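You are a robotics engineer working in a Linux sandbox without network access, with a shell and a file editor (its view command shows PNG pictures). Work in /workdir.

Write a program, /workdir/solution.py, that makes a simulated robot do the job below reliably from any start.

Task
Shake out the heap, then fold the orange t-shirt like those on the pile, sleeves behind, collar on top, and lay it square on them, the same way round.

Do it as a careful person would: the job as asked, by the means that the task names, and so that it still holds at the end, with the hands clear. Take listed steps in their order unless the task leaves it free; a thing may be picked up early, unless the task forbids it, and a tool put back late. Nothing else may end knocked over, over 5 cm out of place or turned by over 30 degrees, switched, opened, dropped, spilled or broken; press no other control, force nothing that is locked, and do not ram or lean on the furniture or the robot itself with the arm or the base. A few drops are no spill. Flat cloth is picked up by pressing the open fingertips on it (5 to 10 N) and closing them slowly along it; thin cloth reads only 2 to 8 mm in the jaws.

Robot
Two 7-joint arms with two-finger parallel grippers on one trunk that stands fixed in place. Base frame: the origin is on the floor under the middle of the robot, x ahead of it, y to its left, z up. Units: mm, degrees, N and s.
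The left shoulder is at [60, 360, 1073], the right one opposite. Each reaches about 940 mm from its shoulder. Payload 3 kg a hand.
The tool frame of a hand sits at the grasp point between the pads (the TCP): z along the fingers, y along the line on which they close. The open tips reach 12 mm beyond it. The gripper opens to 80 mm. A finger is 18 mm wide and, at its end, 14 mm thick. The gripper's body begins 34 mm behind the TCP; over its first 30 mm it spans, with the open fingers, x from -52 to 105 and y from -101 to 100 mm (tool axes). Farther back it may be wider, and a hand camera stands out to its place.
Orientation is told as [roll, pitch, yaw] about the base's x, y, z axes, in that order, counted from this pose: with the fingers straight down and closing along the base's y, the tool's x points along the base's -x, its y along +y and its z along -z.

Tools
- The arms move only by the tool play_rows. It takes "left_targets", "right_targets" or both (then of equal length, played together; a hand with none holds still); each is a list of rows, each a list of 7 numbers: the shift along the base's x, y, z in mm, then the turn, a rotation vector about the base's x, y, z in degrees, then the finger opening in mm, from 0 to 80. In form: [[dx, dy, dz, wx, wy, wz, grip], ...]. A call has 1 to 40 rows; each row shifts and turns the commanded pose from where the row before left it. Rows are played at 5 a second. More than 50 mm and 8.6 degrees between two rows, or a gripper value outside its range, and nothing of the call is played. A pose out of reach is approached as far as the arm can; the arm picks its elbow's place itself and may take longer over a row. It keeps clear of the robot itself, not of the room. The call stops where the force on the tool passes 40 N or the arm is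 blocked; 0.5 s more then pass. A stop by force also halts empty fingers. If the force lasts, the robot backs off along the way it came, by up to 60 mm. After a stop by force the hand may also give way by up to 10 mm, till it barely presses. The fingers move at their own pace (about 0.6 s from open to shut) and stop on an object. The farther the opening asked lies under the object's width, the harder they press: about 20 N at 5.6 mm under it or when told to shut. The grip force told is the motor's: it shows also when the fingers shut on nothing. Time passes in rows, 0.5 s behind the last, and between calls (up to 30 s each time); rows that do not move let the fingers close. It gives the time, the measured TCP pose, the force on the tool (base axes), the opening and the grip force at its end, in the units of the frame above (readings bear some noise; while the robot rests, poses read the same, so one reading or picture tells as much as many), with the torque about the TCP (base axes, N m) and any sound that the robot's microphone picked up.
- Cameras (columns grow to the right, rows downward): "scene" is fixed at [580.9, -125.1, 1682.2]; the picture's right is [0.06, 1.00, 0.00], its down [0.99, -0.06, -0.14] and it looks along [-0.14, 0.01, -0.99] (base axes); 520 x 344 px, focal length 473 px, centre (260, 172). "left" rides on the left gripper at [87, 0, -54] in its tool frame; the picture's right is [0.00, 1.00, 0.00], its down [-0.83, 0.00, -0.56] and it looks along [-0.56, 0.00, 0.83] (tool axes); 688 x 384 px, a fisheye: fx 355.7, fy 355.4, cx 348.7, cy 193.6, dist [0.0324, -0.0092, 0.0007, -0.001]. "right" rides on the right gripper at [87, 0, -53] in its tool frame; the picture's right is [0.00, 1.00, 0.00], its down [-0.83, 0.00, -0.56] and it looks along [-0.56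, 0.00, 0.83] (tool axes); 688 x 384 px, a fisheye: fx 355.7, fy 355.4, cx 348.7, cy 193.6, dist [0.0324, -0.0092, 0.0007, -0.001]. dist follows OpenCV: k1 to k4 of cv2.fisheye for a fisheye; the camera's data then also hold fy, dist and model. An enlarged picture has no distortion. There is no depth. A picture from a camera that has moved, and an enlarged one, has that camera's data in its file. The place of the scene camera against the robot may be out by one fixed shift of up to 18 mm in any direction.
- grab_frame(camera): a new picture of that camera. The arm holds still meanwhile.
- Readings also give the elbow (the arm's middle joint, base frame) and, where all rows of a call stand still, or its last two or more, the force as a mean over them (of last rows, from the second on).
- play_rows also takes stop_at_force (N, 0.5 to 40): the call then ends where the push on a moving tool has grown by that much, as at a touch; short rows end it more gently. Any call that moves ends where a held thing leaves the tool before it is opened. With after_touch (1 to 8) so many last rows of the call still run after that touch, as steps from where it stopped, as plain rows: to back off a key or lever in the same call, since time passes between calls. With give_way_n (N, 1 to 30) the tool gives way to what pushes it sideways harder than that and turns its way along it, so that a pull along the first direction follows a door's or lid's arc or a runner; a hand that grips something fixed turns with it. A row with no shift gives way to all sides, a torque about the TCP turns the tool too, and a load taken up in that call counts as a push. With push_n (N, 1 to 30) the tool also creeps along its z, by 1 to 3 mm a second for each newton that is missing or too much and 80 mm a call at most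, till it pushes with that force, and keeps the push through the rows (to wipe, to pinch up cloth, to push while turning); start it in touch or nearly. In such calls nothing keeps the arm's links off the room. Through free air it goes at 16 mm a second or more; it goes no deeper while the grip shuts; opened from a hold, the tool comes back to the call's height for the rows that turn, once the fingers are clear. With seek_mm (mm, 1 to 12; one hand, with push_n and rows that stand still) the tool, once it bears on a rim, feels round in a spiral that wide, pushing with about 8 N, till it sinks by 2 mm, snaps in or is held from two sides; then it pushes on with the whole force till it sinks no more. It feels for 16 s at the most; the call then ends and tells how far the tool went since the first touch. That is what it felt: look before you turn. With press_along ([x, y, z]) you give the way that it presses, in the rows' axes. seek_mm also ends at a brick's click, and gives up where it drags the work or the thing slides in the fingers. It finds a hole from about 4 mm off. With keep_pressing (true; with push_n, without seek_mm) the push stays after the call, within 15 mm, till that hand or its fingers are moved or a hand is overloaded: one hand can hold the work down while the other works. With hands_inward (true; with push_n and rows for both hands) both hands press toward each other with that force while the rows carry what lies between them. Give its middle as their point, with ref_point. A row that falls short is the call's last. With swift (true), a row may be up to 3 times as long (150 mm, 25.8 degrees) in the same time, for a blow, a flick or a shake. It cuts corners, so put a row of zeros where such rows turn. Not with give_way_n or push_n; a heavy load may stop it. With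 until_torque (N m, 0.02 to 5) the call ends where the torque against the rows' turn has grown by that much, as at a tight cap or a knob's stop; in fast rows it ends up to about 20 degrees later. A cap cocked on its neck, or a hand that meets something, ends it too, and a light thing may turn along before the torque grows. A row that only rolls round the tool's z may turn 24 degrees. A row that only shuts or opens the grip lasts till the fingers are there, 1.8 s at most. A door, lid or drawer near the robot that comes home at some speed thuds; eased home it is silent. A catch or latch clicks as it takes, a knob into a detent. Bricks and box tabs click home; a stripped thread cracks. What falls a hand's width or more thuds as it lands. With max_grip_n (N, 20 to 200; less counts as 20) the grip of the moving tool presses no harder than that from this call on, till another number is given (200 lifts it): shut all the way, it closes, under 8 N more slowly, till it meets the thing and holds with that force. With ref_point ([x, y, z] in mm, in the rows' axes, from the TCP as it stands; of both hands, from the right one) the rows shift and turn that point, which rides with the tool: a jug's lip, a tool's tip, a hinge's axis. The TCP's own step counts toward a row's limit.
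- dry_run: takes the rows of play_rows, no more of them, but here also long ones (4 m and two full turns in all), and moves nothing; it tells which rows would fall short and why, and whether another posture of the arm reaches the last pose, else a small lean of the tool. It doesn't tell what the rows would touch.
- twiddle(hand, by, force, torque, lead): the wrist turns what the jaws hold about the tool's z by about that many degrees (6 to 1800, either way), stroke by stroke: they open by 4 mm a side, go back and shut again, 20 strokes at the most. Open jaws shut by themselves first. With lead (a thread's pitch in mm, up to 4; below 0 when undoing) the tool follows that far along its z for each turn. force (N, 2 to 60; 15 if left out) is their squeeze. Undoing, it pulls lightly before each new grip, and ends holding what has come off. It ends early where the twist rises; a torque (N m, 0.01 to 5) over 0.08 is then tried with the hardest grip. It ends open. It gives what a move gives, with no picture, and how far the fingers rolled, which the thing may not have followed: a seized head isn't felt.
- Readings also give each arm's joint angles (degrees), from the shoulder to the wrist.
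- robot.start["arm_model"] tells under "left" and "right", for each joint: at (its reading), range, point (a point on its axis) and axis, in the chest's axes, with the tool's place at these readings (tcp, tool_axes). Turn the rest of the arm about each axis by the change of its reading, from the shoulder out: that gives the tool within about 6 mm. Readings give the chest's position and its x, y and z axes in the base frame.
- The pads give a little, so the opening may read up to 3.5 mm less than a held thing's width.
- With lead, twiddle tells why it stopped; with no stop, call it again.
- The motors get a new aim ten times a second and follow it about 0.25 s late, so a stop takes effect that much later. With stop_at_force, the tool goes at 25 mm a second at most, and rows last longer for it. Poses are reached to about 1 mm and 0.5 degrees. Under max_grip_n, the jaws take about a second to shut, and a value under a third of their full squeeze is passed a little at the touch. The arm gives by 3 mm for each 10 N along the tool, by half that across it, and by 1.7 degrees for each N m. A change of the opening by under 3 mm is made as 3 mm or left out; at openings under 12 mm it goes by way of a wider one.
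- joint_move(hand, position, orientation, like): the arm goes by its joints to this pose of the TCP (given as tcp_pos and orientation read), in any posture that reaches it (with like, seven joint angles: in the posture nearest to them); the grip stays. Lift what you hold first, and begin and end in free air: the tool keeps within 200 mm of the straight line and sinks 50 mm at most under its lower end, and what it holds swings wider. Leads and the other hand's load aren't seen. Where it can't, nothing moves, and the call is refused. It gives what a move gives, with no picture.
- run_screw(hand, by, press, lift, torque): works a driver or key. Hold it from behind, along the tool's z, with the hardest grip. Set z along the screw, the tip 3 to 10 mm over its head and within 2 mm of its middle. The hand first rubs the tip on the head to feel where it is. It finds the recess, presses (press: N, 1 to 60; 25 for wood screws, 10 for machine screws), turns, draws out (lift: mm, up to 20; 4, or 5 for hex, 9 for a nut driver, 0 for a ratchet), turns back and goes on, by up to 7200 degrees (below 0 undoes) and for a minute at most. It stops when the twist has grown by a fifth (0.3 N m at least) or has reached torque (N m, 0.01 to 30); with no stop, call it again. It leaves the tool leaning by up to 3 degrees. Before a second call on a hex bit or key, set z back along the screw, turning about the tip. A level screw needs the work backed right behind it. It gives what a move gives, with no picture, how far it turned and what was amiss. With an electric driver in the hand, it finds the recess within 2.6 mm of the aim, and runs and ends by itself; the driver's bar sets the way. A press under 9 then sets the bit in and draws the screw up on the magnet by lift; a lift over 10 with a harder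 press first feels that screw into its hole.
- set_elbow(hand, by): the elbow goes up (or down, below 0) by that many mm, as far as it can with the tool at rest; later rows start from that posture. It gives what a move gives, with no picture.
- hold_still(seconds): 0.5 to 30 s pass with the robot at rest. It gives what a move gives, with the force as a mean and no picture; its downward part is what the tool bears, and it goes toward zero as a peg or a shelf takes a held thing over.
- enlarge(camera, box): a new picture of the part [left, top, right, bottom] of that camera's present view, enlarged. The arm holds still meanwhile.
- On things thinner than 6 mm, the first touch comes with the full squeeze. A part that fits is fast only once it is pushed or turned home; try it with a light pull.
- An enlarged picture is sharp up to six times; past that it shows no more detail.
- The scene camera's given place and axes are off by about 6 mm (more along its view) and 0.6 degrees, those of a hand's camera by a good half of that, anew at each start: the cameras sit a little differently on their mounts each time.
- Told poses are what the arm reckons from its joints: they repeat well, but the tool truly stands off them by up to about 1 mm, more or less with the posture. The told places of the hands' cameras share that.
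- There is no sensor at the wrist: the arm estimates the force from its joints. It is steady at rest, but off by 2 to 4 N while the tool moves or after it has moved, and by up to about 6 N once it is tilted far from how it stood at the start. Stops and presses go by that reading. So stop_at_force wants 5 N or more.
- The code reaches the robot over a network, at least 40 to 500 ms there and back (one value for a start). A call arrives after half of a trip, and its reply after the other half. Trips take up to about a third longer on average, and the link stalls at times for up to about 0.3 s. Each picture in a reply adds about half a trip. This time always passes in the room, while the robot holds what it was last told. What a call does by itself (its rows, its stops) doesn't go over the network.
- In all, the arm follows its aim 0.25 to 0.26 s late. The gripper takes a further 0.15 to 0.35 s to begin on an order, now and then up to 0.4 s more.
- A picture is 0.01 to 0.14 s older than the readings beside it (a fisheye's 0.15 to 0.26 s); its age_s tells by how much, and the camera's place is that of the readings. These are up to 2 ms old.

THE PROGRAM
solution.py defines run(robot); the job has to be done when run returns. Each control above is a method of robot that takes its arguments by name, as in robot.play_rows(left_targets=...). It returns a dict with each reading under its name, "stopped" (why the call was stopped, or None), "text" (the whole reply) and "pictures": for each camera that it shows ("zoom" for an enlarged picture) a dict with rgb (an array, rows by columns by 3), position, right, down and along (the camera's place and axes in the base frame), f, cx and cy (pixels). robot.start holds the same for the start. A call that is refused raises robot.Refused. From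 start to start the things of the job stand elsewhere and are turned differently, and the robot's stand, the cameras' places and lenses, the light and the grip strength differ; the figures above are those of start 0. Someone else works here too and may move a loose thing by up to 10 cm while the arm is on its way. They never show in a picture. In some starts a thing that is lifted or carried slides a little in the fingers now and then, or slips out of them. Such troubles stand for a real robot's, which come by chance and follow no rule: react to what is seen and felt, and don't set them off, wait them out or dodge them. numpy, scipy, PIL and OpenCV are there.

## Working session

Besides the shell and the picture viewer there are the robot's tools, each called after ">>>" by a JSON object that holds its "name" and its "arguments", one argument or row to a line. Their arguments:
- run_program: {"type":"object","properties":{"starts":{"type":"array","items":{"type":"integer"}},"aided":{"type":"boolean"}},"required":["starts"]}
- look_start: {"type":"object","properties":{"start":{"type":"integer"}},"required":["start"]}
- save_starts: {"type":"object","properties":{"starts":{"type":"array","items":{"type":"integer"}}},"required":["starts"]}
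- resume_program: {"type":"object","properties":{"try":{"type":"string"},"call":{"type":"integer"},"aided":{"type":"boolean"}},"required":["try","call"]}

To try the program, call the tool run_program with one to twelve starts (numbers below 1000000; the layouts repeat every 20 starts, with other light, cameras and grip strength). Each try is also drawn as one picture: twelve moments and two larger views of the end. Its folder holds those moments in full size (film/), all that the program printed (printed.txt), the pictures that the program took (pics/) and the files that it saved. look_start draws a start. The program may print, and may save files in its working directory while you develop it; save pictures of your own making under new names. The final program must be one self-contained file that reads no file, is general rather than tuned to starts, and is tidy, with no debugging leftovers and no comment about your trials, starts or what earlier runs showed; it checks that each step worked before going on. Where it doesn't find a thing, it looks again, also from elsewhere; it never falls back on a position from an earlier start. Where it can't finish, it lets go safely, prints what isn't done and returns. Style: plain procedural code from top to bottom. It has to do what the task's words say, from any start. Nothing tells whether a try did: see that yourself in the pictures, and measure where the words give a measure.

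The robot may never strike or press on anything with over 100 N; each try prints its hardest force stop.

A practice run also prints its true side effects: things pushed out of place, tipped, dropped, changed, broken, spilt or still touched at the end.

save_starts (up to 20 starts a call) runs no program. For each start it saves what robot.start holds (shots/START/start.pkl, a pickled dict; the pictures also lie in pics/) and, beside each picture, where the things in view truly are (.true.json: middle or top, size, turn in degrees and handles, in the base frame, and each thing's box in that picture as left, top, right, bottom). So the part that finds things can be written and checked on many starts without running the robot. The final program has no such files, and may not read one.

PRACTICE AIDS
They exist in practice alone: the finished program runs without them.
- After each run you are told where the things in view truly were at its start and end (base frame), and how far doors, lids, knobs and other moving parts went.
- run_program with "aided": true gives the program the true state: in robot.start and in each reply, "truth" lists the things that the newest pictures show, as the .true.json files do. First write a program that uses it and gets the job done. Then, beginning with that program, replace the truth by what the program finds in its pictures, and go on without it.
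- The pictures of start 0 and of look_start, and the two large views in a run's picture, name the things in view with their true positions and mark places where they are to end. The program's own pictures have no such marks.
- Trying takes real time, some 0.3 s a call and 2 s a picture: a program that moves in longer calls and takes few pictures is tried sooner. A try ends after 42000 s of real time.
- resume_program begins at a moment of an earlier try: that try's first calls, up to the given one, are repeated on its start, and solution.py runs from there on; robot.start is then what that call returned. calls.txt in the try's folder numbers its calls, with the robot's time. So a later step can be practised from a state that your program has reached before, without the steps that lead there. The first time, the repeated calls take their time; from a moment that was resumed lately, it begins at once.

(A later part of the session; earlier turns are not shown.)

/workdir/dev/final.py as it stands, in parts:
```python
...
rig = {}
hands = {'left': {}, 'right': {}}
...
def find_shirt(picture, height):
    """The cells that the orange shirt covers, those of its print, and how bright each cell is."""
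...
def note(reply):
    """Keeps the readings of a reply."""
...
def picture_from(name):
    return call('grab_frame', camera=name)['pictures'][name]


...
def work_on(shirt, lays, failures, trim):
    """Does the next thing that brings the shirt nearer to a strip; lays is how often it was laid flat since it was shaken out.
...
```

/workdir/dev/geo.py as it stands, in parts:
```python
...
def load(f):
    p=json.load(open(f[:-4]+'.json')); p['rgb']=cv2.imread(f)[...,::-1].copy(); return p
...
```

View /tmp/m.png

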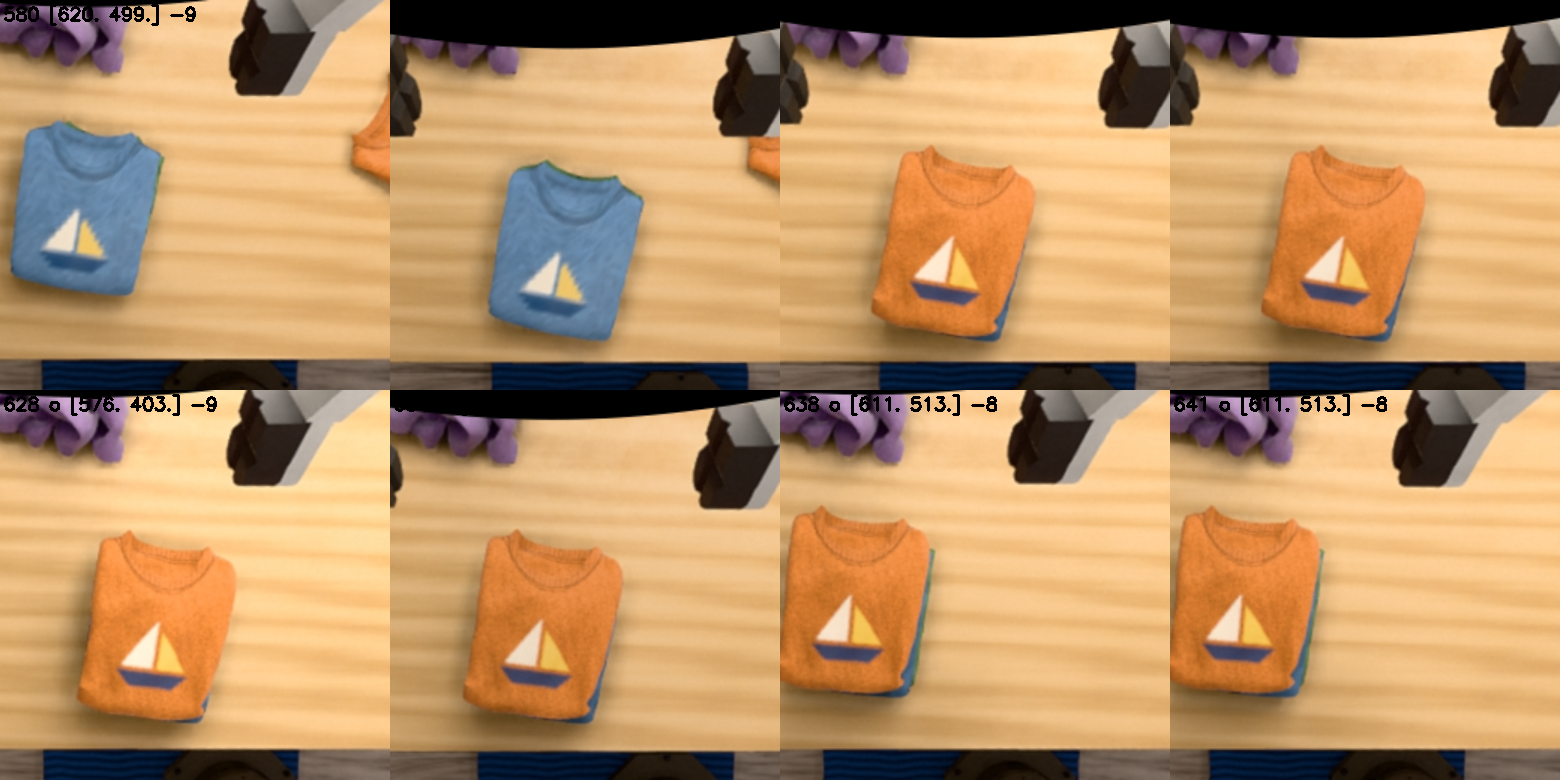

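View /tmp/m1.png

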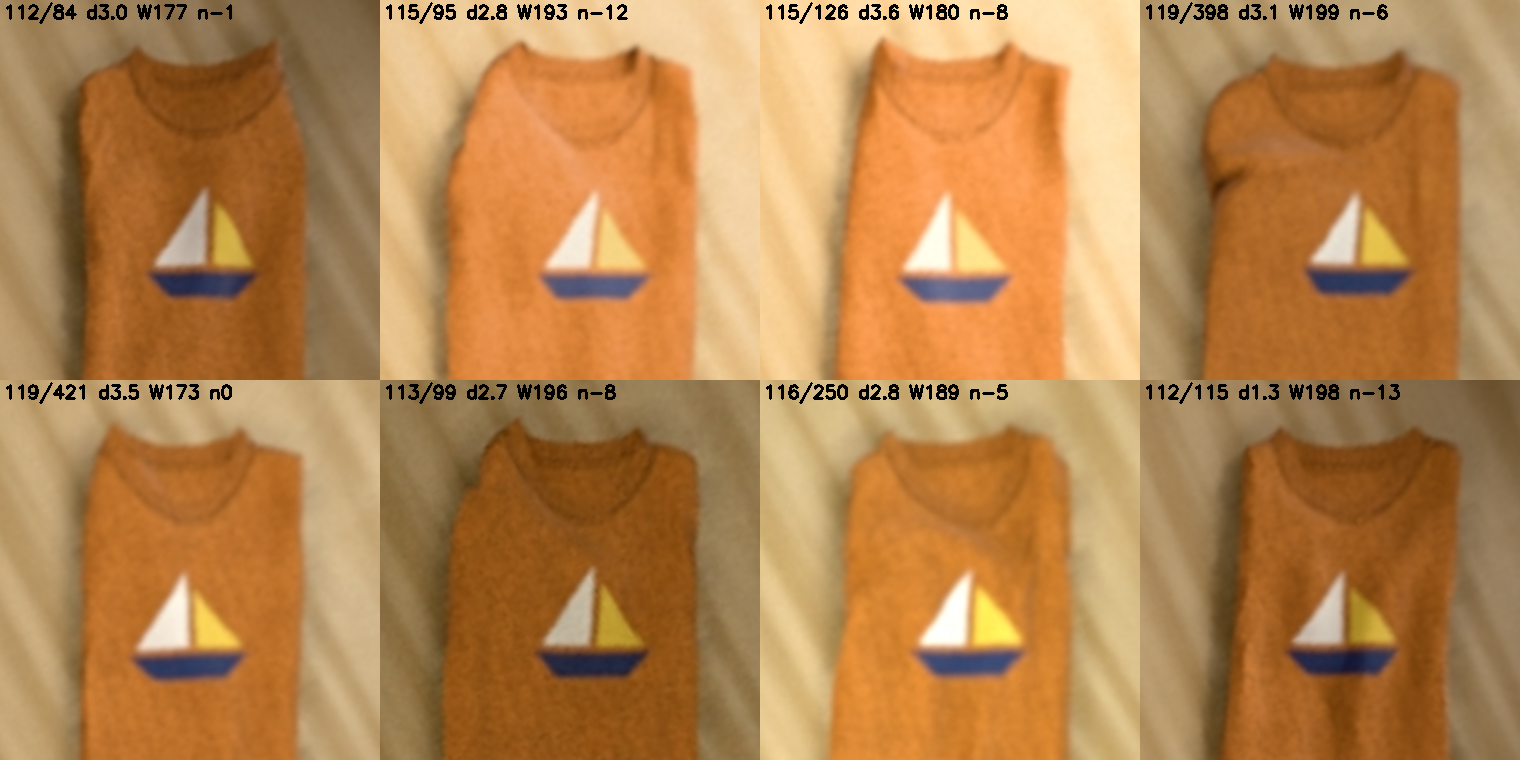

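```bash
cd /workdir; for k in 113 116; do echo $k; awk '{printf "%s:%s(%.1f) ", $1, substr($4,1,1), $2-p; p=$2} END{print ""}' runs/021_start$k/calls.txt | sed 's/[0-9]*:g([0-9.]*) /\n/g' | sed 's/:p(/(/g'; done; cat dev/z_dev.py | head -60
```

```text
113
1(2.0) 2(5.2) 3(0.8) 4(1.8) 5(5.1) 6(0.8) 7(2.4) 8:h(1.1) 
10(4.4) 11(2.8) 12(1.0) 13(5.2) 14(2.0) 15(4.9) 
17(2.3) 18(2.7) 19(2.5) 20(1.2) 21(2.9) 22(1.1) 23(1.2) 24(0.9) 25(4.2) 26(1.0) 27(4.4) 28(2.0) 29(5.0) 
31(3.0) 32(1.3) 33(3.6) 34(5.8) 35(1.0) 36(3.4) 37(2.1) 38(4.2) 39(2.0) 40(2.3) 41:h(1.1) 
43(3.5) 44(1.1) 45(3.3) 46(1.0) 47(3.2) 48(2.2) 49(4.2) 50(2.0) 51(3.2) 52:h(1.1) 
54(4.5) 55(1.4) 56(3.2) 57(1.1) 58(2.5) 59(2.2) 60(4.5) 61(2.8) 62(3.6) 63:j(2.1) 64:h(1.1) 
66(3.9) 67(1.2) 68(3.6) 69(1.5) 70(3.5) 71(2.2) 72(4.6) 73(2.0) 74(2.8) 75:h(1.1) 
77(2.7) 78(1.4) 79(3.2) 80(1.0) 81(3.6) 82(2.1) 83(4.8) 84(2.3) 85(2.4) 86:h(1.1) 
88(4.0) 89(1.3) 90(3.2) 91(1.0) 92(2.9) 93(2.0) 94(4.4) 95(2.8) 96(3.6) 97:j(4.4) 98:h(1.1) 
100(3.2) 101(1.2) 102(3.6) 103(1.2) 104(1.3) 105(0.8) 106(4.8) 107(1.5) 108(3.0) 109(2.0) 110(5.0) 111(2.0) 112(2.6) 113:h(1.1) 
115(3.5) 116(1.9) 117(3.2) 118(1.6) 119(3.1) 120(2.7) 121(4.0) 122(2.0) 123(2.4) 124:h(1.2) 
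126(3.5) 127(1.2) 128(2.8) 129(1.0) 130(1.7) 131(0.8) 132(4.3) 133(1.0) 134(5.4) 135(2.0) 136(5.0) 
138(2.9) 139(2.1) 140(2.6) 141(1.2) 142(2.8) 143(1.5) 144(5.1) 145(2.0) 146(5.0) 
148(2.1) 149(1.5) 150(3.6) 151(1.0) 152(3.9) 153(2.8) 154(4.1) 155(2.2) 156(2.3) 157:h(1.1) 
159(3.5) 160(1.2) 161(1.9) 162(5.8) 163(1.0) 164(3.2) 165(2.2) 166(4.2) 167(2.1) 168(2.7) 169:h(1.1) 
171(3.8) 172(2.1) 173(3.2) 174(1.0) 175(3.5) 176(2.8) 177(4.2) 178(3.0) 179(3.4) 180:h(1.1) 
182(3.3) 183(1.3) 184(3.6) 185(1.0) 186(3.0) 187(2.0) 188(4.9) 189(2.8) 190(3.4) 191:h(1.1) 
193(2.8) 194(1.4) 195(3.2) 196(1.5) 197(3.9) 198(2.2) 199(4.8) 200(2.2) 201(2.5) 202:j(2.6) 203:h(1.1) 
205(3.4) 206(1.4) 207(3.6) 208(1.0) 209(3.0) 210(2.1) 211(4.4) 212(2.2) 213(2.6) 214:h(1.1) 
216(2.2) 217:h(1.1) 
219(2.1) 220(4.7) 221(0.8) 222(1.7) 223:h(1.1) 
225(3.7) 226(2.7) 227(2.6) 228(1.6) 229(2.2) 230:h(1.1) 
232(4.9) 233(2.2) 234(1.4) 235(4.2) 236(1.0) 237(5.1) 238(3.4) 239:h(1.8) 240(3.7) 241(7.2) 242(2.3) 243(3.1) 244:j(4.8) 245:h(1.1) 246(1.6) 247(1.5) 248(1.7) 249(2.0) 250(1.4) 251(1.0) 252(1.2) 253(1.4) 254(1.0) 255(1.0) 256(1.4) 257:h(1.1) 
259(1.2) 260:h(1.1) 
262(4.1) 263(2.7) 264(2.6) 265(2.4) 266(2.3) 267:h(1.1) 
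269(1.1) 270:h(1.1) 
272(1.8) 273:h(1.1) 
116
1(1.9) 2(5.3) 3(1.0) 4(2.0) 5(5.3) 6(1.0) 7(2.6) 8:h(1.4) 
10(2.6) 11(1.4) 12(4.1) 13(1.2) 14(4.2) 15(2.2) 16(5.1) 
18(3.2) 19(2.4) 20(2.8) 21(1.3) 22(3.5) 23(1.2) 24(4.8) 25(2.2) 26(5.1) 
28(2.4) 29(2.1) 30(3.0) 31(1.2) 32(3.2) 33(3.0) 34(4.2) 35(2.4) 36(2.4) 37:h(1.3) 
39(4.1) 40(1.5) 41(3.4) 42(1.2) 43(4.2) 44(2.4) 45(4.4) 46(2.4) 47(3.0) 48:h(1.3) 
50(4.3) 51(1.5) 52(3.8) 53(1.7) 54(3.0) 55(2.3) 56(4.9) 57(2.3) 58(2.9) 59:h(1.3) 
61(3.8) 62(1.5) 63(3.4) 64(2.0) 65(3.5) 66(3.0) 67(4.1) 68(2.2) 69(2.5) 70:h(1.3) 
72(3.3) 73(1.6) 74(3.4) 75(1.2) 76(1.4) 77(1.1) 78(5.1) 79(1.2) 80(3.9) 81(2.9) 82(5.0) 83(2.5) 84(3.2) 85:h(1.3) 
87(2.7) 88(1.4) 89(8.8) 90(1.2) 91(3.9) 92(2.2) 93(4.4) 
95(2.4) 96(2.9) 97(1.8) 98(2.1) 99(5.0) 100(1.2) 101(3.6) 102(2.2) 103(5.2) 
105(3.3) 106(2.3) 107(3.4) 108(1.4) 109(3.0) 110(1.2) 111(4.7) 112(2.2) 113(4.4) 
115(2.5) 116(1.4) 117(8.9) 118(2.0) 119(3.2) 120(2.3) 121(4.3) 122(2.2) 123(2.5) 124:h(1.3) 
126(2.7) 127(1.4) 128(3.0) 129(1.2) 130(4.0) 131(2.2) 132(5.1) 
134(2.4) 135(1.4) 136(13.4) 137(1.2) 138(3.8) 139(2.3) 140(4.9) 141(2.4) 142(3.2) 143:j(2.7) 144:h(1.4) 
146(3.8) 147(1.6) 148(5.0) 149(1.2) 150(5.4) 151(2.3) 152(5.2) 
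154(3.1) 155(2.4) 156(2.3) 157(1.6) 158(13.4) 159(1.2) 160(3.6) 161(2.2) 162(5.2) 
164(2.3) 165(2.3) 166(2.4) 167(1.4) 168(3.0) 169(1.2) 170(4.4) 171(2.2) 172(5.2) 
174(2.4) 175(1.5) 176(4.8) 177(2.0) 178(3.9) 179(3.0) 180(4.2) 181(3.1) 182(3.1) 183:h(1.3) 
185(4.1) 186(2.2) 187(3.4) 188(6.0) 189(2.0) 190(3.5) 191(2.4) 192(4.5) 193(2.2) 194(2.9) 195:h(1.3) 
197(3.6) 198(1.4) 199(11.0) 200(1.9) 201(3.8) 202(3.0) 203(4.8) 204(6.6) 205(2.8) 206:h(1.3) 
208(2.3) 209:h(1.3) 
211(2.4) 212(5.2) 213(1.0) 214(1.8) 215:h(1.3) 
217(5.2) 218(2.8) 219(2.0) 220(2.5) 221(2.6) 222:h(1.3) 
224(5.1) 225(2.3) 226(2.3) 227(4.5) 228(1.4) 229(4.4) 230(4.0) 231:h(2.0) 232(4.5) 233(2.3) 234(2.6) 235(3.3) 236:j(5.5) 237:j(2.8) 238:h(1.3) 239(1.7) 240(1.7) 241(1.2) 242(1.6) 243(1.4) 244(1.2) 245(1.5) 246(1.4) 247(1.2) 248(1.2) 249(1.6) 250:h(1.3) 
252(1.4) 253:h(1.4) 
255(4.6) 256(2.8) 257(2.0) 258(1.8) 259(2.8) 260:h(1.3) 
262(1.3) 263:h(1.4) 
265(2.6) 266:h(1.3) 


# ---------------------------------------------------------------- dev
import pickle, time, traceback, sys
DEV = {'n': 0, 't0': time.time(), 'truth': {}, 'tag': 'start', 'round': 0}
STARTS = {0: [627, 122, 1006], 1: [618, 158, 1015], 2: [581, 116, 1105], 3: [679, 44, 1062], 4: [407, 55, 1051], 5: [478, 78, 1003], 6: [664, 152, 1054], 7: [561, 141, 1084], 8: [522, 151, 1047], 9: [581, 108, 1013], 10: [534, 130, 1033], 11: [478, 81, 1011], 12: [526, 98, 1112], 13: [678, 135, 1110], 14: [629, 152, 1067], 15: [407, 56, 1072], 16: [536, 118, 1042], 17: [596, 154, 1105], 18: [630, 117, 1096], 19: [538, 139, 1008]}

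def fmt(x):
    if isinstance(x, (np.ndarray, list, tuple)):
        return '[' + ','.join(fmt(y) for y in x) + ']'
    if isinstance(x, (float, np.floating)):
        return '%.3f' % x if 0 < abs(x) < 1 else ('%.1f' % x if abs(x) < 100 else '%.0f' % x)
    return str(x)

def real():
    return time.time() - DEV['t0']

def log(*a):
    with open('log.txt', 'a') as f:
        f.write('%4.0f %5.1f ' % (real(), rig.get('clock', 0)) + ' '.join(fmt(x) for x in a) + '\n')

def hook(name, before=None, after=None):
    f = globals()[name]
    def g(*a, **k):
        if before: before(*a, **k)
        r = f(*a, **k)
        if after:
            q = after(r, *a, **k)
            if q is not None: return q
        return r
    globals()[name] = g

def noted(reply, *a):
    global LAST_ROUND, TIME_LIMIT
    DEV['last'] = reply
    for t in reply.get('truth') or []:
        DEV['truth'][t['name'][:5] + ('_top' if t['name'].startswith('folded') and t['centre'][2] > 765 else '')] = t
    if real() > DEV['no_round']: LAST_ROUND = 0
    if real() > DEV['no_step']: TIME_LIMIT = 0
hook('note', after=noted)

_play = play
def play(rows, **options):
    f = sys._getframe(1); who = []
    while f and len(who) < 3 and f.f_code.co_name != 'run':
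        if f.f_code.co_name != 'g': who.append(f.f_code.co_name)
        f = f.f_back
    want = {n: hands[n]['pose'][:3] + np.sum(np.array(rows[n], float)[:, :3], 0) for n in rows}
    try:
        _play(rows, **options)
    except Setback as e:
        log('   STOP' if 'feel' not in who else '   touch', '<'.join(who), str(e), *[(n[0], hands[n]['pose'][:3]) for n in rows])
        raise
    r = DEV['last']
    log('   ', '<'.join(who), *['%s %s miss %.0f gap %.1f F %s J %s' % (n[0].upper(), fmt(hands[n]['pose'][:3]), np.linalg.norm(want[n] - hands[n]['pose'][:3]), hands[n]['gap'], fmt(np.round(r[n + '_wrist_force']).astype(int)), fmt(np.round(r[n + '_joint angles']).astype(int))) for n in rows])

def save(p, tag):
    DEV['n'] += 1
    pickle.dump((p, dict(DEV['truth'])), open('%02d_%s.pkl' % (DEV['n'], tag), 'wb'))
    t = DEV['truth'].get('small', {})
```

```bash
cd /workdir; cat > dev/r2.py <<'E'


class Done(Exception):
    pass


def run(robot):
    global call, shake
    rig.update(robot=robot, clock=0.0, nod=0.0, table=738.2, pile=40.0)
    note(robot.start)
    rig['table'] = hands['right']['pose'][2] - 560
    print('table', rig['table'])
    for hand in hands.values():
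        hand.update(grip=80.0)
    real = call
    def logged(control, **a):
        t = rig['clock']
        r = real(control, **a)
        print(control, {k: v for k, v in a.items() if 'targets' not in k}, '%.1f s' % (rig['clock'] - t), r['stopped'])
        if control == 'play_rows':
            for n in hands:
                if n + '_targets' in a:
                    print('   ', n, hands[n]['pose'].round(1), 'gap', hands[n]['gap'], 'F', r[n + '_wrist_force'], 'M', r[n + '_moment'], 'J', r[n + '_joint angles'], 'row0', np.round(a[n + '_targets'][0], 2))
            if 'push_n' in a: print(r['text'])
        return r
    call = logged
    def stop(*a): raise Done()
    shake = stop
    try:
        work_on(find_shirt(picture_from('right'), rig['table'] + 8), 0, 0, 0.0)
    except Done:
        pass
E
cat dev/final.py dev/r2.py > solution.py
```

```text
(no output)
```

>>> {"name": "resume_program", "arguments": {
  "try": "021_start122",
  "call": 26
}}

```text
start 122: the program ran to its end; ended at 84 s after 7 calls; force stops 1, the hardest at 55 N; side effects: kid tee is still touched; picture: runs/022_start122/film.png
truly, at the start (base frame, mm): small t-shirt middle [612.0, -149.0, 772.0], its own corners (two of the hem, then the upper outer ends) [[691.0, -145.0, 741.0], [619.0, -154.0, 741.0], [563.0, -51.0, 741.0], [667.0, -226.0, 741.0]], the middle of its top edge [528.0, -127.0, 745.0], 20% lying open
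truly, at the end (base frame, mm): small t-shirt middle [494.0, -69.0, 1050.0], its own corners (two of the hem, then the upper outer ends) [[511.0, 173.0, 1180.0], [490.0, 146.0, 924.0], [495.0, -171.0, 830.0], [512.0, -165.0, 1075.0]], the middle of its top edge [500.0, -263.0, 1068.0], 11% lying open
.7, -0.7, 0.2] M [-0.09, -0.03, 0.1] J [12.7, 53.1, 16.4, 88.5, -20.4, 41.0, -97.9] row0 [-0.72  0.69  0.    0.    0.    0.   58.  ]
clock: 72.8
left_tcp_pos: [438.4, 204.6, 752.5]
left_orientation: [0.0, 0.0, -69.8]
left_wrist_force: [1.1, -2.2, -0.9]
left_moment: [0.16, 0.17, 0.01]
left_finger_gap: 18.6
left_grip_force: 0.2
left_joint angles: [8.1, 23.5, 8.5, 150.0, -26.6, 7.6, -27.5]
left_elbow: [257.1, 320.1, 1329.9]
right_tcp_pos: [681.7, -47.7, 755.5]
right_orientation: [-0.3, 0.3, 136.1]
right_wrist_force: [-1.7, -0.7, 0.2]
right_moment: [-0.09, -0.03, 0.1]
right_finger_gap: 23.0
right_grip_force: 0.1
right_joint angles: [12.7, 53.1, 16.4, 88.5, -20.4, 41.0, -97.9]
right_elbow: [348.0, -272.1, 1199.1]
left joints allow a turn about the tool's z of: [210.0, -210.0]
right joints allow a turn about the tool's z of: [250.0, -130.0]
chest position: [0.1, 0.1, 1073.1]
chest axes: [[1.0, 0.0, 0.0], [0.0, 1.0, -0.0001], [0.0, 0.0001, 1.0]]
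stops so far: 1, the hardest at 55 N
stopped in row 7 (left hand): the force on the tool passed its limit at 55 N (the readings are from after the stop); the commanded pose is now the measured one
play_rows {} 5.9 s None
    left [438.2 204.6 752.5 -69.8   0.    0. ] gap 3.5 F [1.2, -2.3, -0.8] M [0.17, 0.17, 0.03] J [8.2, 23.5, 8.4, 150.0, -26.6, 7.6, -27.4] row0 [0. 0. 0. 0. 0. 0. 0.]
    right [ 6.818e+02 -4.750e+01  7.556e+02  1.361e+02  4.000e-01  0.000e+00] gap 4.9 F [-2.0, -0.6, 1.0] M [-0.11, -0.05, 0.1] J [12.7, 53.2, 16.4, 88.4, -20.4, 41.1, -97.9] row0 [0. 0. 0. 0. 0. 0. 0.]
play_rows {} 1.1 s None
    left [ 4.382e+02  2.045e+02  7.701e+02 -6.970e+01 -0.000e+00  1.000e-01] gap 3.5 F [0.1, -3.1, -1.2] M [0.27, 0.03, 0.01] J [5.2, 20.0, 12.0, 151.3, -24.3, 10.0, -29.3] row0 [0. 0. 8. 0. 0. 0. 0.]
    right [ 6.819e+02 -4.790e+01  7.722e+02  1.361e+02  4.000e-01 -1.000e-01] gap 4.5 F [-1.5, -0.2, -1.6] M [-0.09, 0.09, -0.04] J [12.3, 51.2, 16.9, 89.3, -20.0, 42.2, -98.0] row0 [0. 0. 8. 0. 0. 0. 0.]
play_rows {} 3.7 s None
    left [ 4.9990e+02  1.4660e+02  1.1832e+03 -1.1370e+02 -2.0000e-01  2.0000e-01] gap 3.5 F [0.1, -1.6, 0.7] M [0.13, 0.14, 0.03] J [-3.4, -14.6, 26.2, 116.3, 6.4, 77.2, -93.1] row0 [ 1.123e+01  7.290e+00  3.998e+01 -2.000e-02 -0.000e+00 -4.400e+00
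  0.000e+00]
    right [ 4.9980e+02 -2.1660e+02  1.1834e+03  9.2100e+01  0.0000e+00 -1.0000e-01] gap 4.5 F [-2.6, 1.5, -2.6] M [-0.15, -0.17, 0.13] J [0.8, -18.4, 15.0, 121.1, 4.8, 76.9, -78.1] row0 [-11.23  -7.29  39.56   0.04   0.07  -4.4    0.  ]
```

```bash
cd /workdir; head -12 runs/022_start122/printed.txt | cut -c1-260; python3 - <<'E'
import pickle
s=pickle.load(open('/workdir/shots/0/start.pkl','rb'))
for j in s['arm_model']['left']['joints'] if isinstance(s['arm_model']['left'],dict) and 'joints' in s['arm_model']['left'] else [s['arm_model']['left']]: print(j)
E
cat dev/arms.py | head -80; ls runs/018_start6*/log.txt | head -3
```

```text
table 738.0
grab_frame {'camera': 'right'} 0.0 s None
play_rows {'swift': True} 4.0 s None
    left [ 4.376e+02  2.041e+02  8.654e+02 -6.980e+01 -3.000e-01 -0.000e+00] gap 57.6 F [0.2, -1.6, 0.2] M [0.11, 0.19, 0.0] J [-2.4, 0.9, 24.6, 154.7, -0.6, 24.8, -47.0] row0 [-2.426e+01 -2.359e+01 -2.153e+01  2.000e-02  4.000e-02 -6.990e+00
  5.800e+01]
    right [ 6.830e+02 -4.940e+01  8.651e+02  1.361e+02 -1.000e-01  2.000e-01] gap 58.0 F [-1.6, -0.2, -0.3] M [-0.16, -0.09, -0.12] J [10.1, 41.6, 19.6, 91.3, -16.6, 50.0, -100.2] row0 [ 15.69   2.1  -43.3    2.95  -1.34  13.3   58.  ]
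play_rows {} 1.5 s None
    left [ 4.385e+02  2.043e+02  7.653e+02 -6.960e+01  2.000e-01  2.000e-01] gap 57.6 F [1.4, -2.3, 0.6] M [0.15, 0.29, -0.09] J [6.9, 21.0, 10.1, 150.9, -25.4, 9.1, -28.2] row0 [ 1.200e-01  1.100e-01 -3.347e+01  0.000e+00 -1.100e-01  2.000e-02
  5.800e+01]
    right [ 6.819e+02 -4.950e+01  7.649e+02  1.361e+02  1.000e-01 -2.000e-01] gap 58.0 F [-1.1, -0.3, -1.2] M [0.03, -0.01, 0.17] J [12.5, 52.0, 16.6, 88.8, -20.0, 42.2, -98.1] row0 [-2.700e-01  4.000e-02 -3.337e+01 -7.000e-02 -2.000e-02  1.000e-02
  5.800e+01]
play_rows {'push_n': 7} 5.4 s stopped in row 7 (left hand): the force on the tool passed its limit at 55 N (the readings are from after the stop); the commanded pose is now the measured one
{'at': [18.26, 14.98, 4.79, 108.7, -1.49, 56.39, 23.67], 'range': [[-164.0, 164.0], [-99.0, 99.0], [-164.0, 164.0], [6.0, 174.0], [-164.0, 164.0], [-33.0, 179.0], [-209.0, 119.0]], 'point': [[60.0, 360.0, 0.0], [60.0, 360.0, 0.0], [137.6, 334.4, 305.3], [210.8, 303.0, 284.0], [546.2, 158.0, 140.1], [546.2, 158.0, 140.1], [626.8, 122.6, 33.1]], 'axis': [[0.0, 0.0, -1.0], [0.3133, 0.9496, 0.0], [-0.2454, 0.081, -0.966], [0.3889, 0.921, -0.0216], [-0.7624, 0.3349, 0.5537], [0.4022, 0.9156, 0.0], [0.0001, -0.0001, 1.0]], 'slides': [False, False, False, False, False, False, False], 'tcp': [626.8, 122.6, -66.9], 'tool_axes': [[-1.0, 0.0008, 0.0001], [0.0008, 1.0, 0.0001], [-0.0001, 0.0001, -1.0]]}
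"""capsule model of both arms, checked against the logged postures"""
import geo, numpy as np, re, glob
from scipy.spatial.distance import cdist
def body(h,q):
    P,T,pts,ax=geo.fk(h,q,True); S=[];N=[]
    inn=ax[5]*(-1 if h=='left' else 1)
    def cap(nm,a,b,r):
        for t in np.linspace(0,1,9): S.append([*(a+t*(b-a)),r]); N.append(nm)
    W=pts[4]; f=W-pts[3]; f/=np.linalg.norm(f); fa=ax[4]*np.sign(ax[4]@f)
    cap('upper',pts[0],pts[2],60); cap('elbow',pts[3]-ax[3]*55,pts[3]+ax[3]*55,60)
    cap('fore',W-fa*384,W-fa*220,60); cap('cover',W-fa*200+inn*60,W+inn*85,42)
    cap('wrist',W-inn*10,W+inn*80,50); cap('l6',W,P-T[:,2]*207,50); cap('l7',P-T[:,2]*240,P-T[:,2]*130,46)
    cap('hand',P-T[:,2]*66-T[:,1]*70,P-T[:,2]*66+T[:,1]*70,32); cap('cam',P-T[:,2]*66,P-T[:,2]*66+T[:,0]*80,28); cap('fing',P,P-T[:,2]*40,12)
    return np.array(S),N
def near(ql,qr):
    (A,a),(B,b)=body('left',ql),body('right',qr); D=cdist(A[:,:3],B[:,:3])-A[:,3:]-B[:,3]
    i,j=np.unravel_index(D.argmin(),D.shape); return D.min(),a[i],b[j]
def low(h,q):
    A,a=body(h,q); z=A[:,2]-A[:,3]+1e3*np.isin(a,['fing','hand','cam']); return z.min(),a[z.argmin()]
if __name__=='__main__':
    out=[]
    for f in sorted(glob.glob('/workdir/runs/01[23]_start*/log.txt')):
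        q={}
        for l in open(f):
            m=re.findall(r'([LR]) \[([^\]]*)\] miss (\d+) gap \S+ F \S+ J \[([^\]]*)\]',l)
            for h,p,miss,j in m: q[h]=np.array(j.split(','),float)
            if m and len(q)==2:
                d=near(q['L'],q['R']); lo=min(low('left',q['L']),low('right',q['R']))
                if d[0]<55 or lo[0]<790: print(f[14:25],l.split()[1],l.split()[2][:28],'miss',[x[2] for x in m],'near %.0f %s %s'%d,'low %.0f %s'%lo)
runs/018_start60/log.txt
runs/018_start61/log.txt
runs/018_start62/log.txt
```

```bash
cd /workdir; grep -h "STOP" runs/01[2-8]_start*/log.txt | cut -c1-250 | head -30; grep -h -m6 "press_and_close" runs/018_start60/log.txt | cut -c1-230; cat > dev/pr.py <<'E'
import glob,re,numpy as np
rows=[]
for f in sorted(glob.glob('/workdir/runs/01[2-8]_start*/log.txt')):
    L=[l for l in open(f) if re.match(r'\s*\d+\s+[\d.]+ ',l)]
    for a,b,c in zip(L,L[1:],L[2:]):
        w=lambda l:(l.split()+['']*4)[2]
        if w(a).startswith('glide<press_and_close') and (w(b).startswith('press_and_close') or w(b)=='STOP'):
            m=re.findall(r'([LR]) \[([^\]]*)\] miss (\d+) gap \S+ F \S+ J \[([^\]]*)\]',a)
            dt=float(b.split()[1])-float(a.split()[1])
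            H=[]
            for h,p,miss,j in m:
                p=np.array(p.split(','),float); j=np.array(j.split(','),float)
                H.append((np.hypot(p[0]-60,p[1]-(360 if h=='L' else -360)),j,h))
            H.sort(key=lambda x:abs(x[1][5]))
            rows.append((dt,w(b)=='STOP',H,f[14:25],a.split()[1]))
print(len(rows))
for lo,hi in ((0,5),(5,10),(10,15),(15,20),(20,30),(30,200)):
    s=[r for r in rows if lo<=abs(r[2][0][1][5])<hi]
    if s: print(lo,hi,len(s),'slow',sum(r[0]>5.5 for r in s),'stops',sum(r[1] for r in s),'radius',np.round(np.percentile([r[2][0][0] for r in s],[0,50,100])))
for r in rows:
    if r[0]>5.5 or r[1]: print(r[3],r[4],'%.1f'%r[0],'STOP' if r[1] else '',[(h,int(d),j.astype(int).tolist()) for d,j,h in r[2]])
E
python3 dev/pr.py | cut -c1-200 | head -90
```

```text
3776 211.9    STOP pinch_once<pinch<lay_flat a move was stopped: stopped in row 3 (right hand): the force on the tool passed its limit at 52 N (the readings are from after the stop); the commanded pose is now the measured one [r,[448,-257,752]] [l,[6
2394 151.0    STOP pinch_once<pinch<fold_sides a move was stopped: stopped in row 2 (left hand): the held thing left the tool; the commanded pose is now the measured one [r,[648,-228,767]] [l,[661,135,765]]
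2847 162.6    STOP glide<drape<fold_in_half a move was stopped: stopped in row 2 (left hand): the arm was blocked (arm near the other arm); the commanded pose is now the measured one [l,[797,-64.6,1012]] [r,[660,-129,1014]]
2928 144.7    STOP pinch_once<pinch<shake_out a move was stopped: stopped in row 7 (right hand): the force on the tool passed its limit at 42 N (the readings are from after the stop); the commanded pose is now the measured one [r,[439,-218,753]]
2056  89.9    STOP pinch_once<pinch<lay_flat a move was stopped: stopped in row 5 (right hand): the force on the tool passed its limit at 40 N (the readings are from after the stop); the commanded pose is now the measured one [r,[448,-254,752]] [l,[6
3648 169.5    STOP glide<lay_flat a move was stopped: stopped in row 7 (left hand): the held thing left the tool; the commanded pose is now the measured one [l,[574,152,1016]] [r,[525,-175,1017]]
2601 130.6    STOP pinch_once<pinch<lay_flat a move was stopped: stopped in row 9 (right hand): the force on the tool passed its limit at 40 N (the readings are from after the stop); the commanded pose is now the measured one [r,[458,-247,753]] [l,[7
3626 178.8    STOP glide<push_pile a move was stopped: stopped in row 7 (left hand): the force on the tool passed its limit at 40 N (the readings are from after the stop); the commanded pose is now the measured one [l,[601,294,762]]
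  25  13.8    STOP  a move was stopped: stopped in row 14 (right hand): the force on the tool changed by as much as was asked; the commanded pose now lies on the row's line, as far along as the tool got [r,[599,-351,753]]
  27  16.3    STOP  a move was stopped: stopped in row 18 (right hand): the force on the tool changed by as much as was asked; the commanded pose now lies on the row's line, as far along as the tool got [r,[600,-350,751]]
  28  16.4    STOP  a move was stopped: stopped in row 18 (right hand): the force on the tool changed by as much as was asked; the commanded pose now lies on the row's line, as far along as the tool got [r,[600,-350,752]]
  25  14.9    STOP  a move was stopped: stopped in row 16 (right hand): the force on the tool changed by as much as was asked; the commanded pose now lies on the row's line, as far along as the tool got [r,[600,-351,752]]
  23  14.7    STOP  a move was stopped: stopped in row 16 (right hand): the force on the tool changed by as much as was asked; the commanded pose now lies on the row's line, as far along as the tool got [r,[600,-350,752]]
  28  16.1    STOP  a move was stopped: stopped in row 18 (right hand): the force on the tool changed by as much as was asked; the commanded pose now lies on the row's line, as far along as the tool got [r,[600,-350,752]]
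3001 147.8    STOP pinch_once<pinch<lay_flat a move was stopped: stopped in row 9 (left hand): the held thing left the tool; the commanded pose is now the measured one [l,[427,110,760]] [r,[551,-220,755]]
5283 275.9    STOP pinch_once<pinch<lay_flat a move was stopped: stopped in row 5 (left hand): the force on the tool passed its limit at 41 N (the readings are from after the stop); the commanded pose is now the measured one [l,[441,192,752]] [r,[616
1178  83.0    STOP press_and_close<pinch<lay_flat a move was stopped: stopped in row 11 (left hand): the force on the tool passed its limit at 51 N (the readings are from after the stop); the commanded pose is now the measured one [l,[442,212,752]] [
5943 401.6    STOP glide<lay_flat<work_on a move was stopped: stopped in row 10 (left hand): the held thing left the tool; the commanded pose is now the measured one [l,[522,129,1140]] [r,[527,-200,1141]]
5394 357.8    STOP glide<slide_pile<push_pile_home a move was stopped: stopped in row 8 (left hand): the force on the tool passed its limit at 40 N (the readings are from after the stop); the commanded pose is now the measured one [l,[550,323,764]]
1223  85.6    STOP press_and_close<pinch<lay_flat a move was stopped: stopped in row 10 (left hand): the force on the tool passed its limit at 40 N (the readings are from after the stop); the commanded pose is now the measured one [l,[438,215,752]] [
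6262 414.9    STOP press_and_close<pinch<lay_flat a move was stopped: stopped in row 8 (right hand): the force on the tool passed its limit at 40 N (the readings are from after the stop); the commanded pose is now the measured one [r,[442,-261,752]] 
7174 455.2    STOP press_and_close<pinch<fold_sides a move was stopped: stopped in row 11 (right hand): the held thing left the tool; the commanded pose is now the measured one [l,[624,169,755]] [r,[620,-200,755]]
4727 242.9    STOP press_and_close<pinch<fold_sides a move was stopped: stopped in row 13 (left hand): the held thing left the tool; the commanded pose is now the measured one [l,[617,158,755]] [r,[612,-199,755]]
1256  87.0    STOP press_and_close<pinch<lay_flat a move was stopped: stopped in row 9 (left hand): the force on the tool passed its limit at 46 N (the readings are from after the stop); the commanded pose is now the measured one [l,[441,210,753]] [r
3357 246.3    STOP press_and_close<pinch<clear_pile a move was stopped: stopped in row 6 (left hand): the held thing left the tool; the commanded pose is now the measured one [l,[644,223,806]]
7941 523.2    STOP press_and_close<pinch<clear_pile a move was stopped: stopped in row 7 (left hand): the held thing left the tool; the commanded pose is now the measured one [l,[625,224,803]]
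8787 570.8    STOP press_and_close<pinch<shake_out a move was stopped: stopped in row 6 (right hand): the held thing left the tool; the commanded pose is now the measured one [r,[708,-158,757]]
13875 890.7    STOP press_and_close<pinch<shake_out a move was stopped: stopped in row 6 (right hand): the held thing left the tool; the commanded pose is now the measured one [r,[666,-310,766]]
3558 217.2    STOP press_and_close<pinch<lay_flat a move was stopped: stopped in row 4 (right hand): the force on the tool passed its limit at 40 N (the readings are from after the stop); the commanded pose is now the measured one [r,[442,-233,753]] 
1039  78.7    STOP press_and_close<pinch<lay_flat a move was stopped: stopped in row 5 (left hand): the force on the tool passed its limit at 40 N (the readings are from after the stop); the commanded pose is now the measured one [l,[448,214,752]] [r
  63  26.4     glide<press_and_close<pinch R [563,-60.4,765] miss 1 gap 44.0 F [0,0,1] J [16,37,13,117,-18,28,-52]
 134  29.6     press_and_close<pinch<shake_out R [563,-60.4,756] miss 10 gap 5.3 F [0,-1,7] J [17,38,13,117,-18,26,-51]
 164  30.8     press_and_close<pinch<shake_out R [562,-61.2,771] miss 3 gap 5.1 F [1,-1,0] J [16,36,14,118,-18,28,-51]
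 475  46.3     glide<press_and_close<pinch L [520,-52.8,865] miss 1 gap 44.0 F [0,0,0] J [25,29,18,112,-13,41,1]
 504  47.8     glide<press_and_close<pinch L [520,-52.7,765] miss 0 gap 44.0 F [0,-1,0] J [28,41,14,110,-18,31,3]
 573  50.9     press_and_close<pinch<shake_out L [522,-54.9,754] miss 11 gap 5.7 F [-1,2,9] J [29,43,13,108,-18,30,4]
651
0 5 31 slow 1 stops 0 radius [538. 555. 599.]
5 10 48 slow 6 stops 6 radius [383. 405. 416.]
10 15 42 slow 7 stops 2 radius [405. 431. 653.]
15 20 19 slow 3 stops 0 radius [434. 503. 690.]
20 30 225 slow 47 stops 3 radius [468. 575. 702.]
30 200 286 slow 85 stops 4 radius [550. 637. 823.]
016_start20 227.6 9.6  [('R', 701, [22, 51, -5, 87, 5, 42, 40])]
016_start20 256.0 9.0  [('R', 534, [18, 31, 9, 128, -13, 22, -84])]
016_start21 25.4 9.6  [('R', 624, [17, 42, 12, 108, -16, 32, -12])]
016_start22 45.2 8.1  [('L', 630, [29, 42, 12, 107, -15, 33, 5])]
016_start22 79.5 3.5 STOP [('L', 411, [7, 21, 9, 151, -20, 9, -31]), ('R', 707, [14, 54, 15, 85, -18, 44, -99])]
016_start22 254.6 9.3  [('R', 672, [15, 47, 4, 96, -4, 37, -116])]
016_start22 286.4 8.5  [('R', 745, [16, 60, 11, 72, -12, 50, -85])]
016_start22 312.4 9.0  [('L', 673, [1, 59, 42, 93, -50, 48, -45])]
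016_start23 43.1 8.5  [('L', 677, [22, 48, 10, 95, -12, 38, -32])]
016_start23 156.8 11.3  [('R', 584, [-6, 38, 18, 117, -25, 29, -60]), ('L', 601, [6, 39, 14, 114, -18, 30, -56])]
016_start23 223.9 13.7  [('R', 551, [-10, 36, 23, 123, -31, 27, -52]), ('L', 575, [-2, 38, 22, 118, -28, 28, -50])]
016_start23 287.5 10.6  [('R', 555, [14, 33, 1, 124, -2, 24, -72]), ('L', 583, [-11, 42, 31, 116, -39, 33, -44])]
016_start25 67.5 8.2  [('L', 620, [34, 41, 13, 109, -17, 32, 26])]
016_start25 467.2 8.0  [('L', 623, [24, 42, 16, 108, -20, 33, -16])]
016_start25 541.5 7.8  [('L', 641, [21, 46, 21, 103, -26, 36, 13])]
016_start29 195.3 16.6  [('R', 614, [8, 40, 5, 111, -7, 30, -71]), ('L', 647, [1, 46, 20, 102, -24, 36, -56])]
016_start29 262.3 14.0  [('R', 572, [-3, 36, 17, 120, -22, 27, -60]), ('L', 587, [-6, 40, 25, 116, -32, 31, -47])]
016_start29 323.6 9.3  [('R', 559, [-6, 36, 21, 122, -28, 27, -56]), ('L', 558, [-15, 41, 34, 120, -44, 32, -37])]
016_start29 384.1 11.5  [('L', 574, [2, 36, 15, 119, -20, 27, -98]), ('R', 564, [-13, 39, 28, 120, -37, 30, -48])]
016_start29 470.6 11.8  [('R', 567, [8, 35, 7, 121, -10, 25, -66]), ('L', 590, [4, 38, 16, 116, -20, 29, -57])]
016_start31 499.6 8.6  [('R', 540, [25, 31, 1, 127, -1, 21, 66])]
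016_start31 564.7 8.0  [('R', 747, [-1, 60, -9, 71, 10, 50, 14])]
016_start31 639.5 8.4  [('L', 680, [13, 54, 30, 92, -36, 44, 20])]
016_start33 76.0 6.2  [('L', 675, [22, 50, 18, 94, -21, 40, -62])]
016_start33 128.6 10.2  [('R', 575, [-2, 41, 30, 117, -39, 32, -79])]
016_start33 191.7 9.0  [('R', 631, [-1, 46, 28, 105, -33, 37, -78])]
016_start33 226.6 6.7  [('R', 627, [39, 42, 11, 107, -14, 32, -9])]
016_start33 281.3 14.8  [('L', 754, [15, 66, 28, 66, -32, 55, -100])]
016_start33 344.8 20.8  [('R', 422, [47, 24, -21, 147, 39, 13, -31]), ('L', 655, [0, 49, 27, 99, -32, 39, -80])]
016_start33 479.6 16.1  [('R', 612, [4, 40, 10, 111, -12, 30, -120])]
016_start34 294.5 8.3  [('R', 675, [12, 47, 5, 96, -6, 37, -96])]
017_start44 24.6 8.6  [('R', 580, [6, 36, 7, 118, -8, 26, -46])]
017_start45 234.2 6.6  [('R', 611, [13, 39, -2, 111, 2, 30, -83]), ('L', 632, [7, 43, 15, 106, -19, 33, -53])]
017_start46 25.6 8.9  [('R', 578, [6, 36, 6, 119, -8, 26, -46])]
017_start46 56.2 9.2  [('R', 615, [6, 42, 22, 110, -27, 33, -77])]
017_start46 111.4 8.6  [('L', 668, [28, 47, 12, 97, -15, 37, 11])]
017_start46 164.2 9.4  [('L', 651, [21, 46, 18, 101, -22, 37, -18])]
017_start48 23.1 8.8  [('R', 578, [6, 36, 7, 119, -9, 26, -34])]
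017_start48 77.3 8.2  [('R', 550, [2, 36, 25, 123, -33, 27, -62])]
017_start48 129.2 11.1  [('L', 428, [5, 23, 12, 148, -23, 11, -52]), ('R', 696, [-2, 57, 33, 87, -39, 47, -86])]
017_start48 162.9 9.0  [('L', 636, [10, 43, 14, 105, -17, 34, -54]), ('R', 610, [-13, 42, 23, 110, -29, 34, -63])]
017_start49 27.3 8.7  [('R', 623, [15, 42, 13, 108, -17, 32, -24])]
017_start49 82.6 3.0 STOP [('L', 404, [7, 20, 9, 152, -23, 8, -42]), ('R', 657, [13, 46, 14, 100, -17, 36, -93])]
017_start49 96.0 9.3  [('R', 656, [13, 46, 14, 100, -18, 36, -92])]
017_start49 131.6 6.2  [('R', 604, [-5, 40, 17, 112, -22, 31, -64]), ('L', 609, [-3, 43, 25, 111, -32, 33, -70])]
017_start49 276.6 5.7  [('L', 504, [-1, 21, 2, 136, -2, 24, -48])]
017_start49 355.2 9.1  [('R', 496, [10, 29, 15, 135, -23, 19, -86])]
017_start49 411.6 3.3 STOP [('R', 394, [8, 20, 4, 154, -11, 6, -67]), ('L', 704, [12, 55, 22, 86, -27, 45, -89])]
017_start49 444.8 10.4 STOP [('R', 580, [-4, 38, 19, 117, -25, 28, -56]), ('L', 595, [-3, 40, 20, 114, -26, 30, -54])]
017_start51 75.2 8.3  [('L', 427, [10, 22, 9, 148, -20, 10, -30]), ('R', 715, [15, 55, 15, 82, -18, 45, -99])]
017_start51 137.4 8.8  [('R', 715, [33, 54, 10, 83, -12, 44, 66])]
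017_start51 224.4 9.2  [('L', 641, [17, 45, 20, 103, -24, 36, -39])]
017_start51 342.9 14.7  [('R', 532, [-3, 32, 15, 128, -22, 23, -58]), ('L', 571, [-8, 39, 28, 119, -36, 30, -45])]
017_start51 409.1 9.3  [('R', 544, [-6, 34, 18, 126, -24, 24, -61]), ('L', 557, [-18, 43, 38, 120, -48, 34, -33])]
017_start55 94.2 11.4  [('R', 708, [13, 54, 17, 85, -20, 44, -99])]
017_start56 23.8 9.3  [('R', 577, [7, 36, 6, 119, -8, 26, -39])]
017_start56 55.5 9.0  [('R', 603, [3, 42, 23, 112, -29, 32, -90])]
017_start56 164.1 8.9  [('R', 590, [-14, 40, 24, 115, -32, 31, -56]), ('L', 629, [7, 43, 15, 107, -19, 33, -57])]
017_start56 225.3 14.6  [('R', 545, [14, 32, 2, 126, -2, 22, -75]), ('L', 549, [3, 34, 16, 125, -22, 24, -51])]
017_start58 22.7 9.0  [('R', 587, [5, 37, 7, 117, -10, 27, -34])]
017_start58 75.8 8.6  [('R', 612, [4, 43, 25, 110, -30, 34, -22])]
017_start58 259.8 9.0  [('R', 667, [26, 46, 1, 97, -1, 36, -102])]
017_start58 317.3 13.0  [('R', 610, [7, 39, 5, 111, -7, 30, -71]), ('L', 647, [-14, 53, 37, 100, -45, 43, -45])]
017_start59 22.9 10.6  [('R', 576, [8, 35, 5, 120, -6, 25, -34])]
017_start59 126.2 6.8  [('R', 677, [28, 53, 30, 93, -35, 43, -16])]
017_start59 147.6 11.2  [('L', 646, [18, 46, 22, 102, -27, 37, 13])]
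017_start59 186.3 18.6  [('L', 743, [11, 66, 36, 71, -41, 55, -92])]
017_start59 226.5 16.4 STOP [('R', 574, [0, 36, 14, 119, -20, 26, -60]), ('L', 591, [-17, 45, 36, 113, -45, 36, -42])]
018_start60 296.8 9.7  [('R', 684, [16, 49, 2, 93, -2, 39, 54])]
018_start60 352.8 9.4  [('L', 660, [-4, 59, 45, 96, -53, 49, -60])]
018_start60 699.9 8.3  [('R', 526, [26, 30, 3, 130, -4, 20, 51])]
018_start60 756.4 10.0  [('L', 419, [8, 22, 10, 149, -22, 10, -24]), ('R', 733, [18, 58, 11, 76, -13, 48, -107])]
018_start61 46.1 6.9  [('R', 639, [8, 45, 20, 104, -24, 35, -72])]
018_start61 68.9 5.7  [('L', 654, [24, 46, 15, 100, -19, 36, -37])]
018_start61 95.6 10.6  [('R', 405, [17, 20, 0, 152, -4, 8, -48])]
018_start61 129.5 10.6  [('R', 632, [3, 46, 26, 105, -31, 36, -80])]
018_start61 160.4 5.9  [('R', 531, [16, 31, 9, 129, -13, 21, 74])]
018_start61 193.2 6.7  [('R', 722, [2, 56, 13, 80, -15, 46, -15])]
018_start61 248.6 8.5  [('R', 568, [-3, 40, 29, 119, -38, 31, -74])]
018_start61 273.8 6.5  [('L', 667, [30, 48, 15, 97, -19, 38, 36])]
018_start61 342.4 13.5  [('R', 641, [9, 43, 5, 104, -6, 33, -122]), ('L', 633, [-4, 46, 26, 105, -31, 36, -47])]
018_start61 380.0 9.4  [('R', 589, [1, 38, 14, 116, -18, 28, -62]), ('L', 598, [-14, 45, 33, 112, -41, 36, -44])]
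018_start61 439.7 18.9  [('L', 562, [8, 35, 12, 122, -17, 25, -55]), ('R', 551, [-11, 36, 24, 123, -32, 28, -53])]
```

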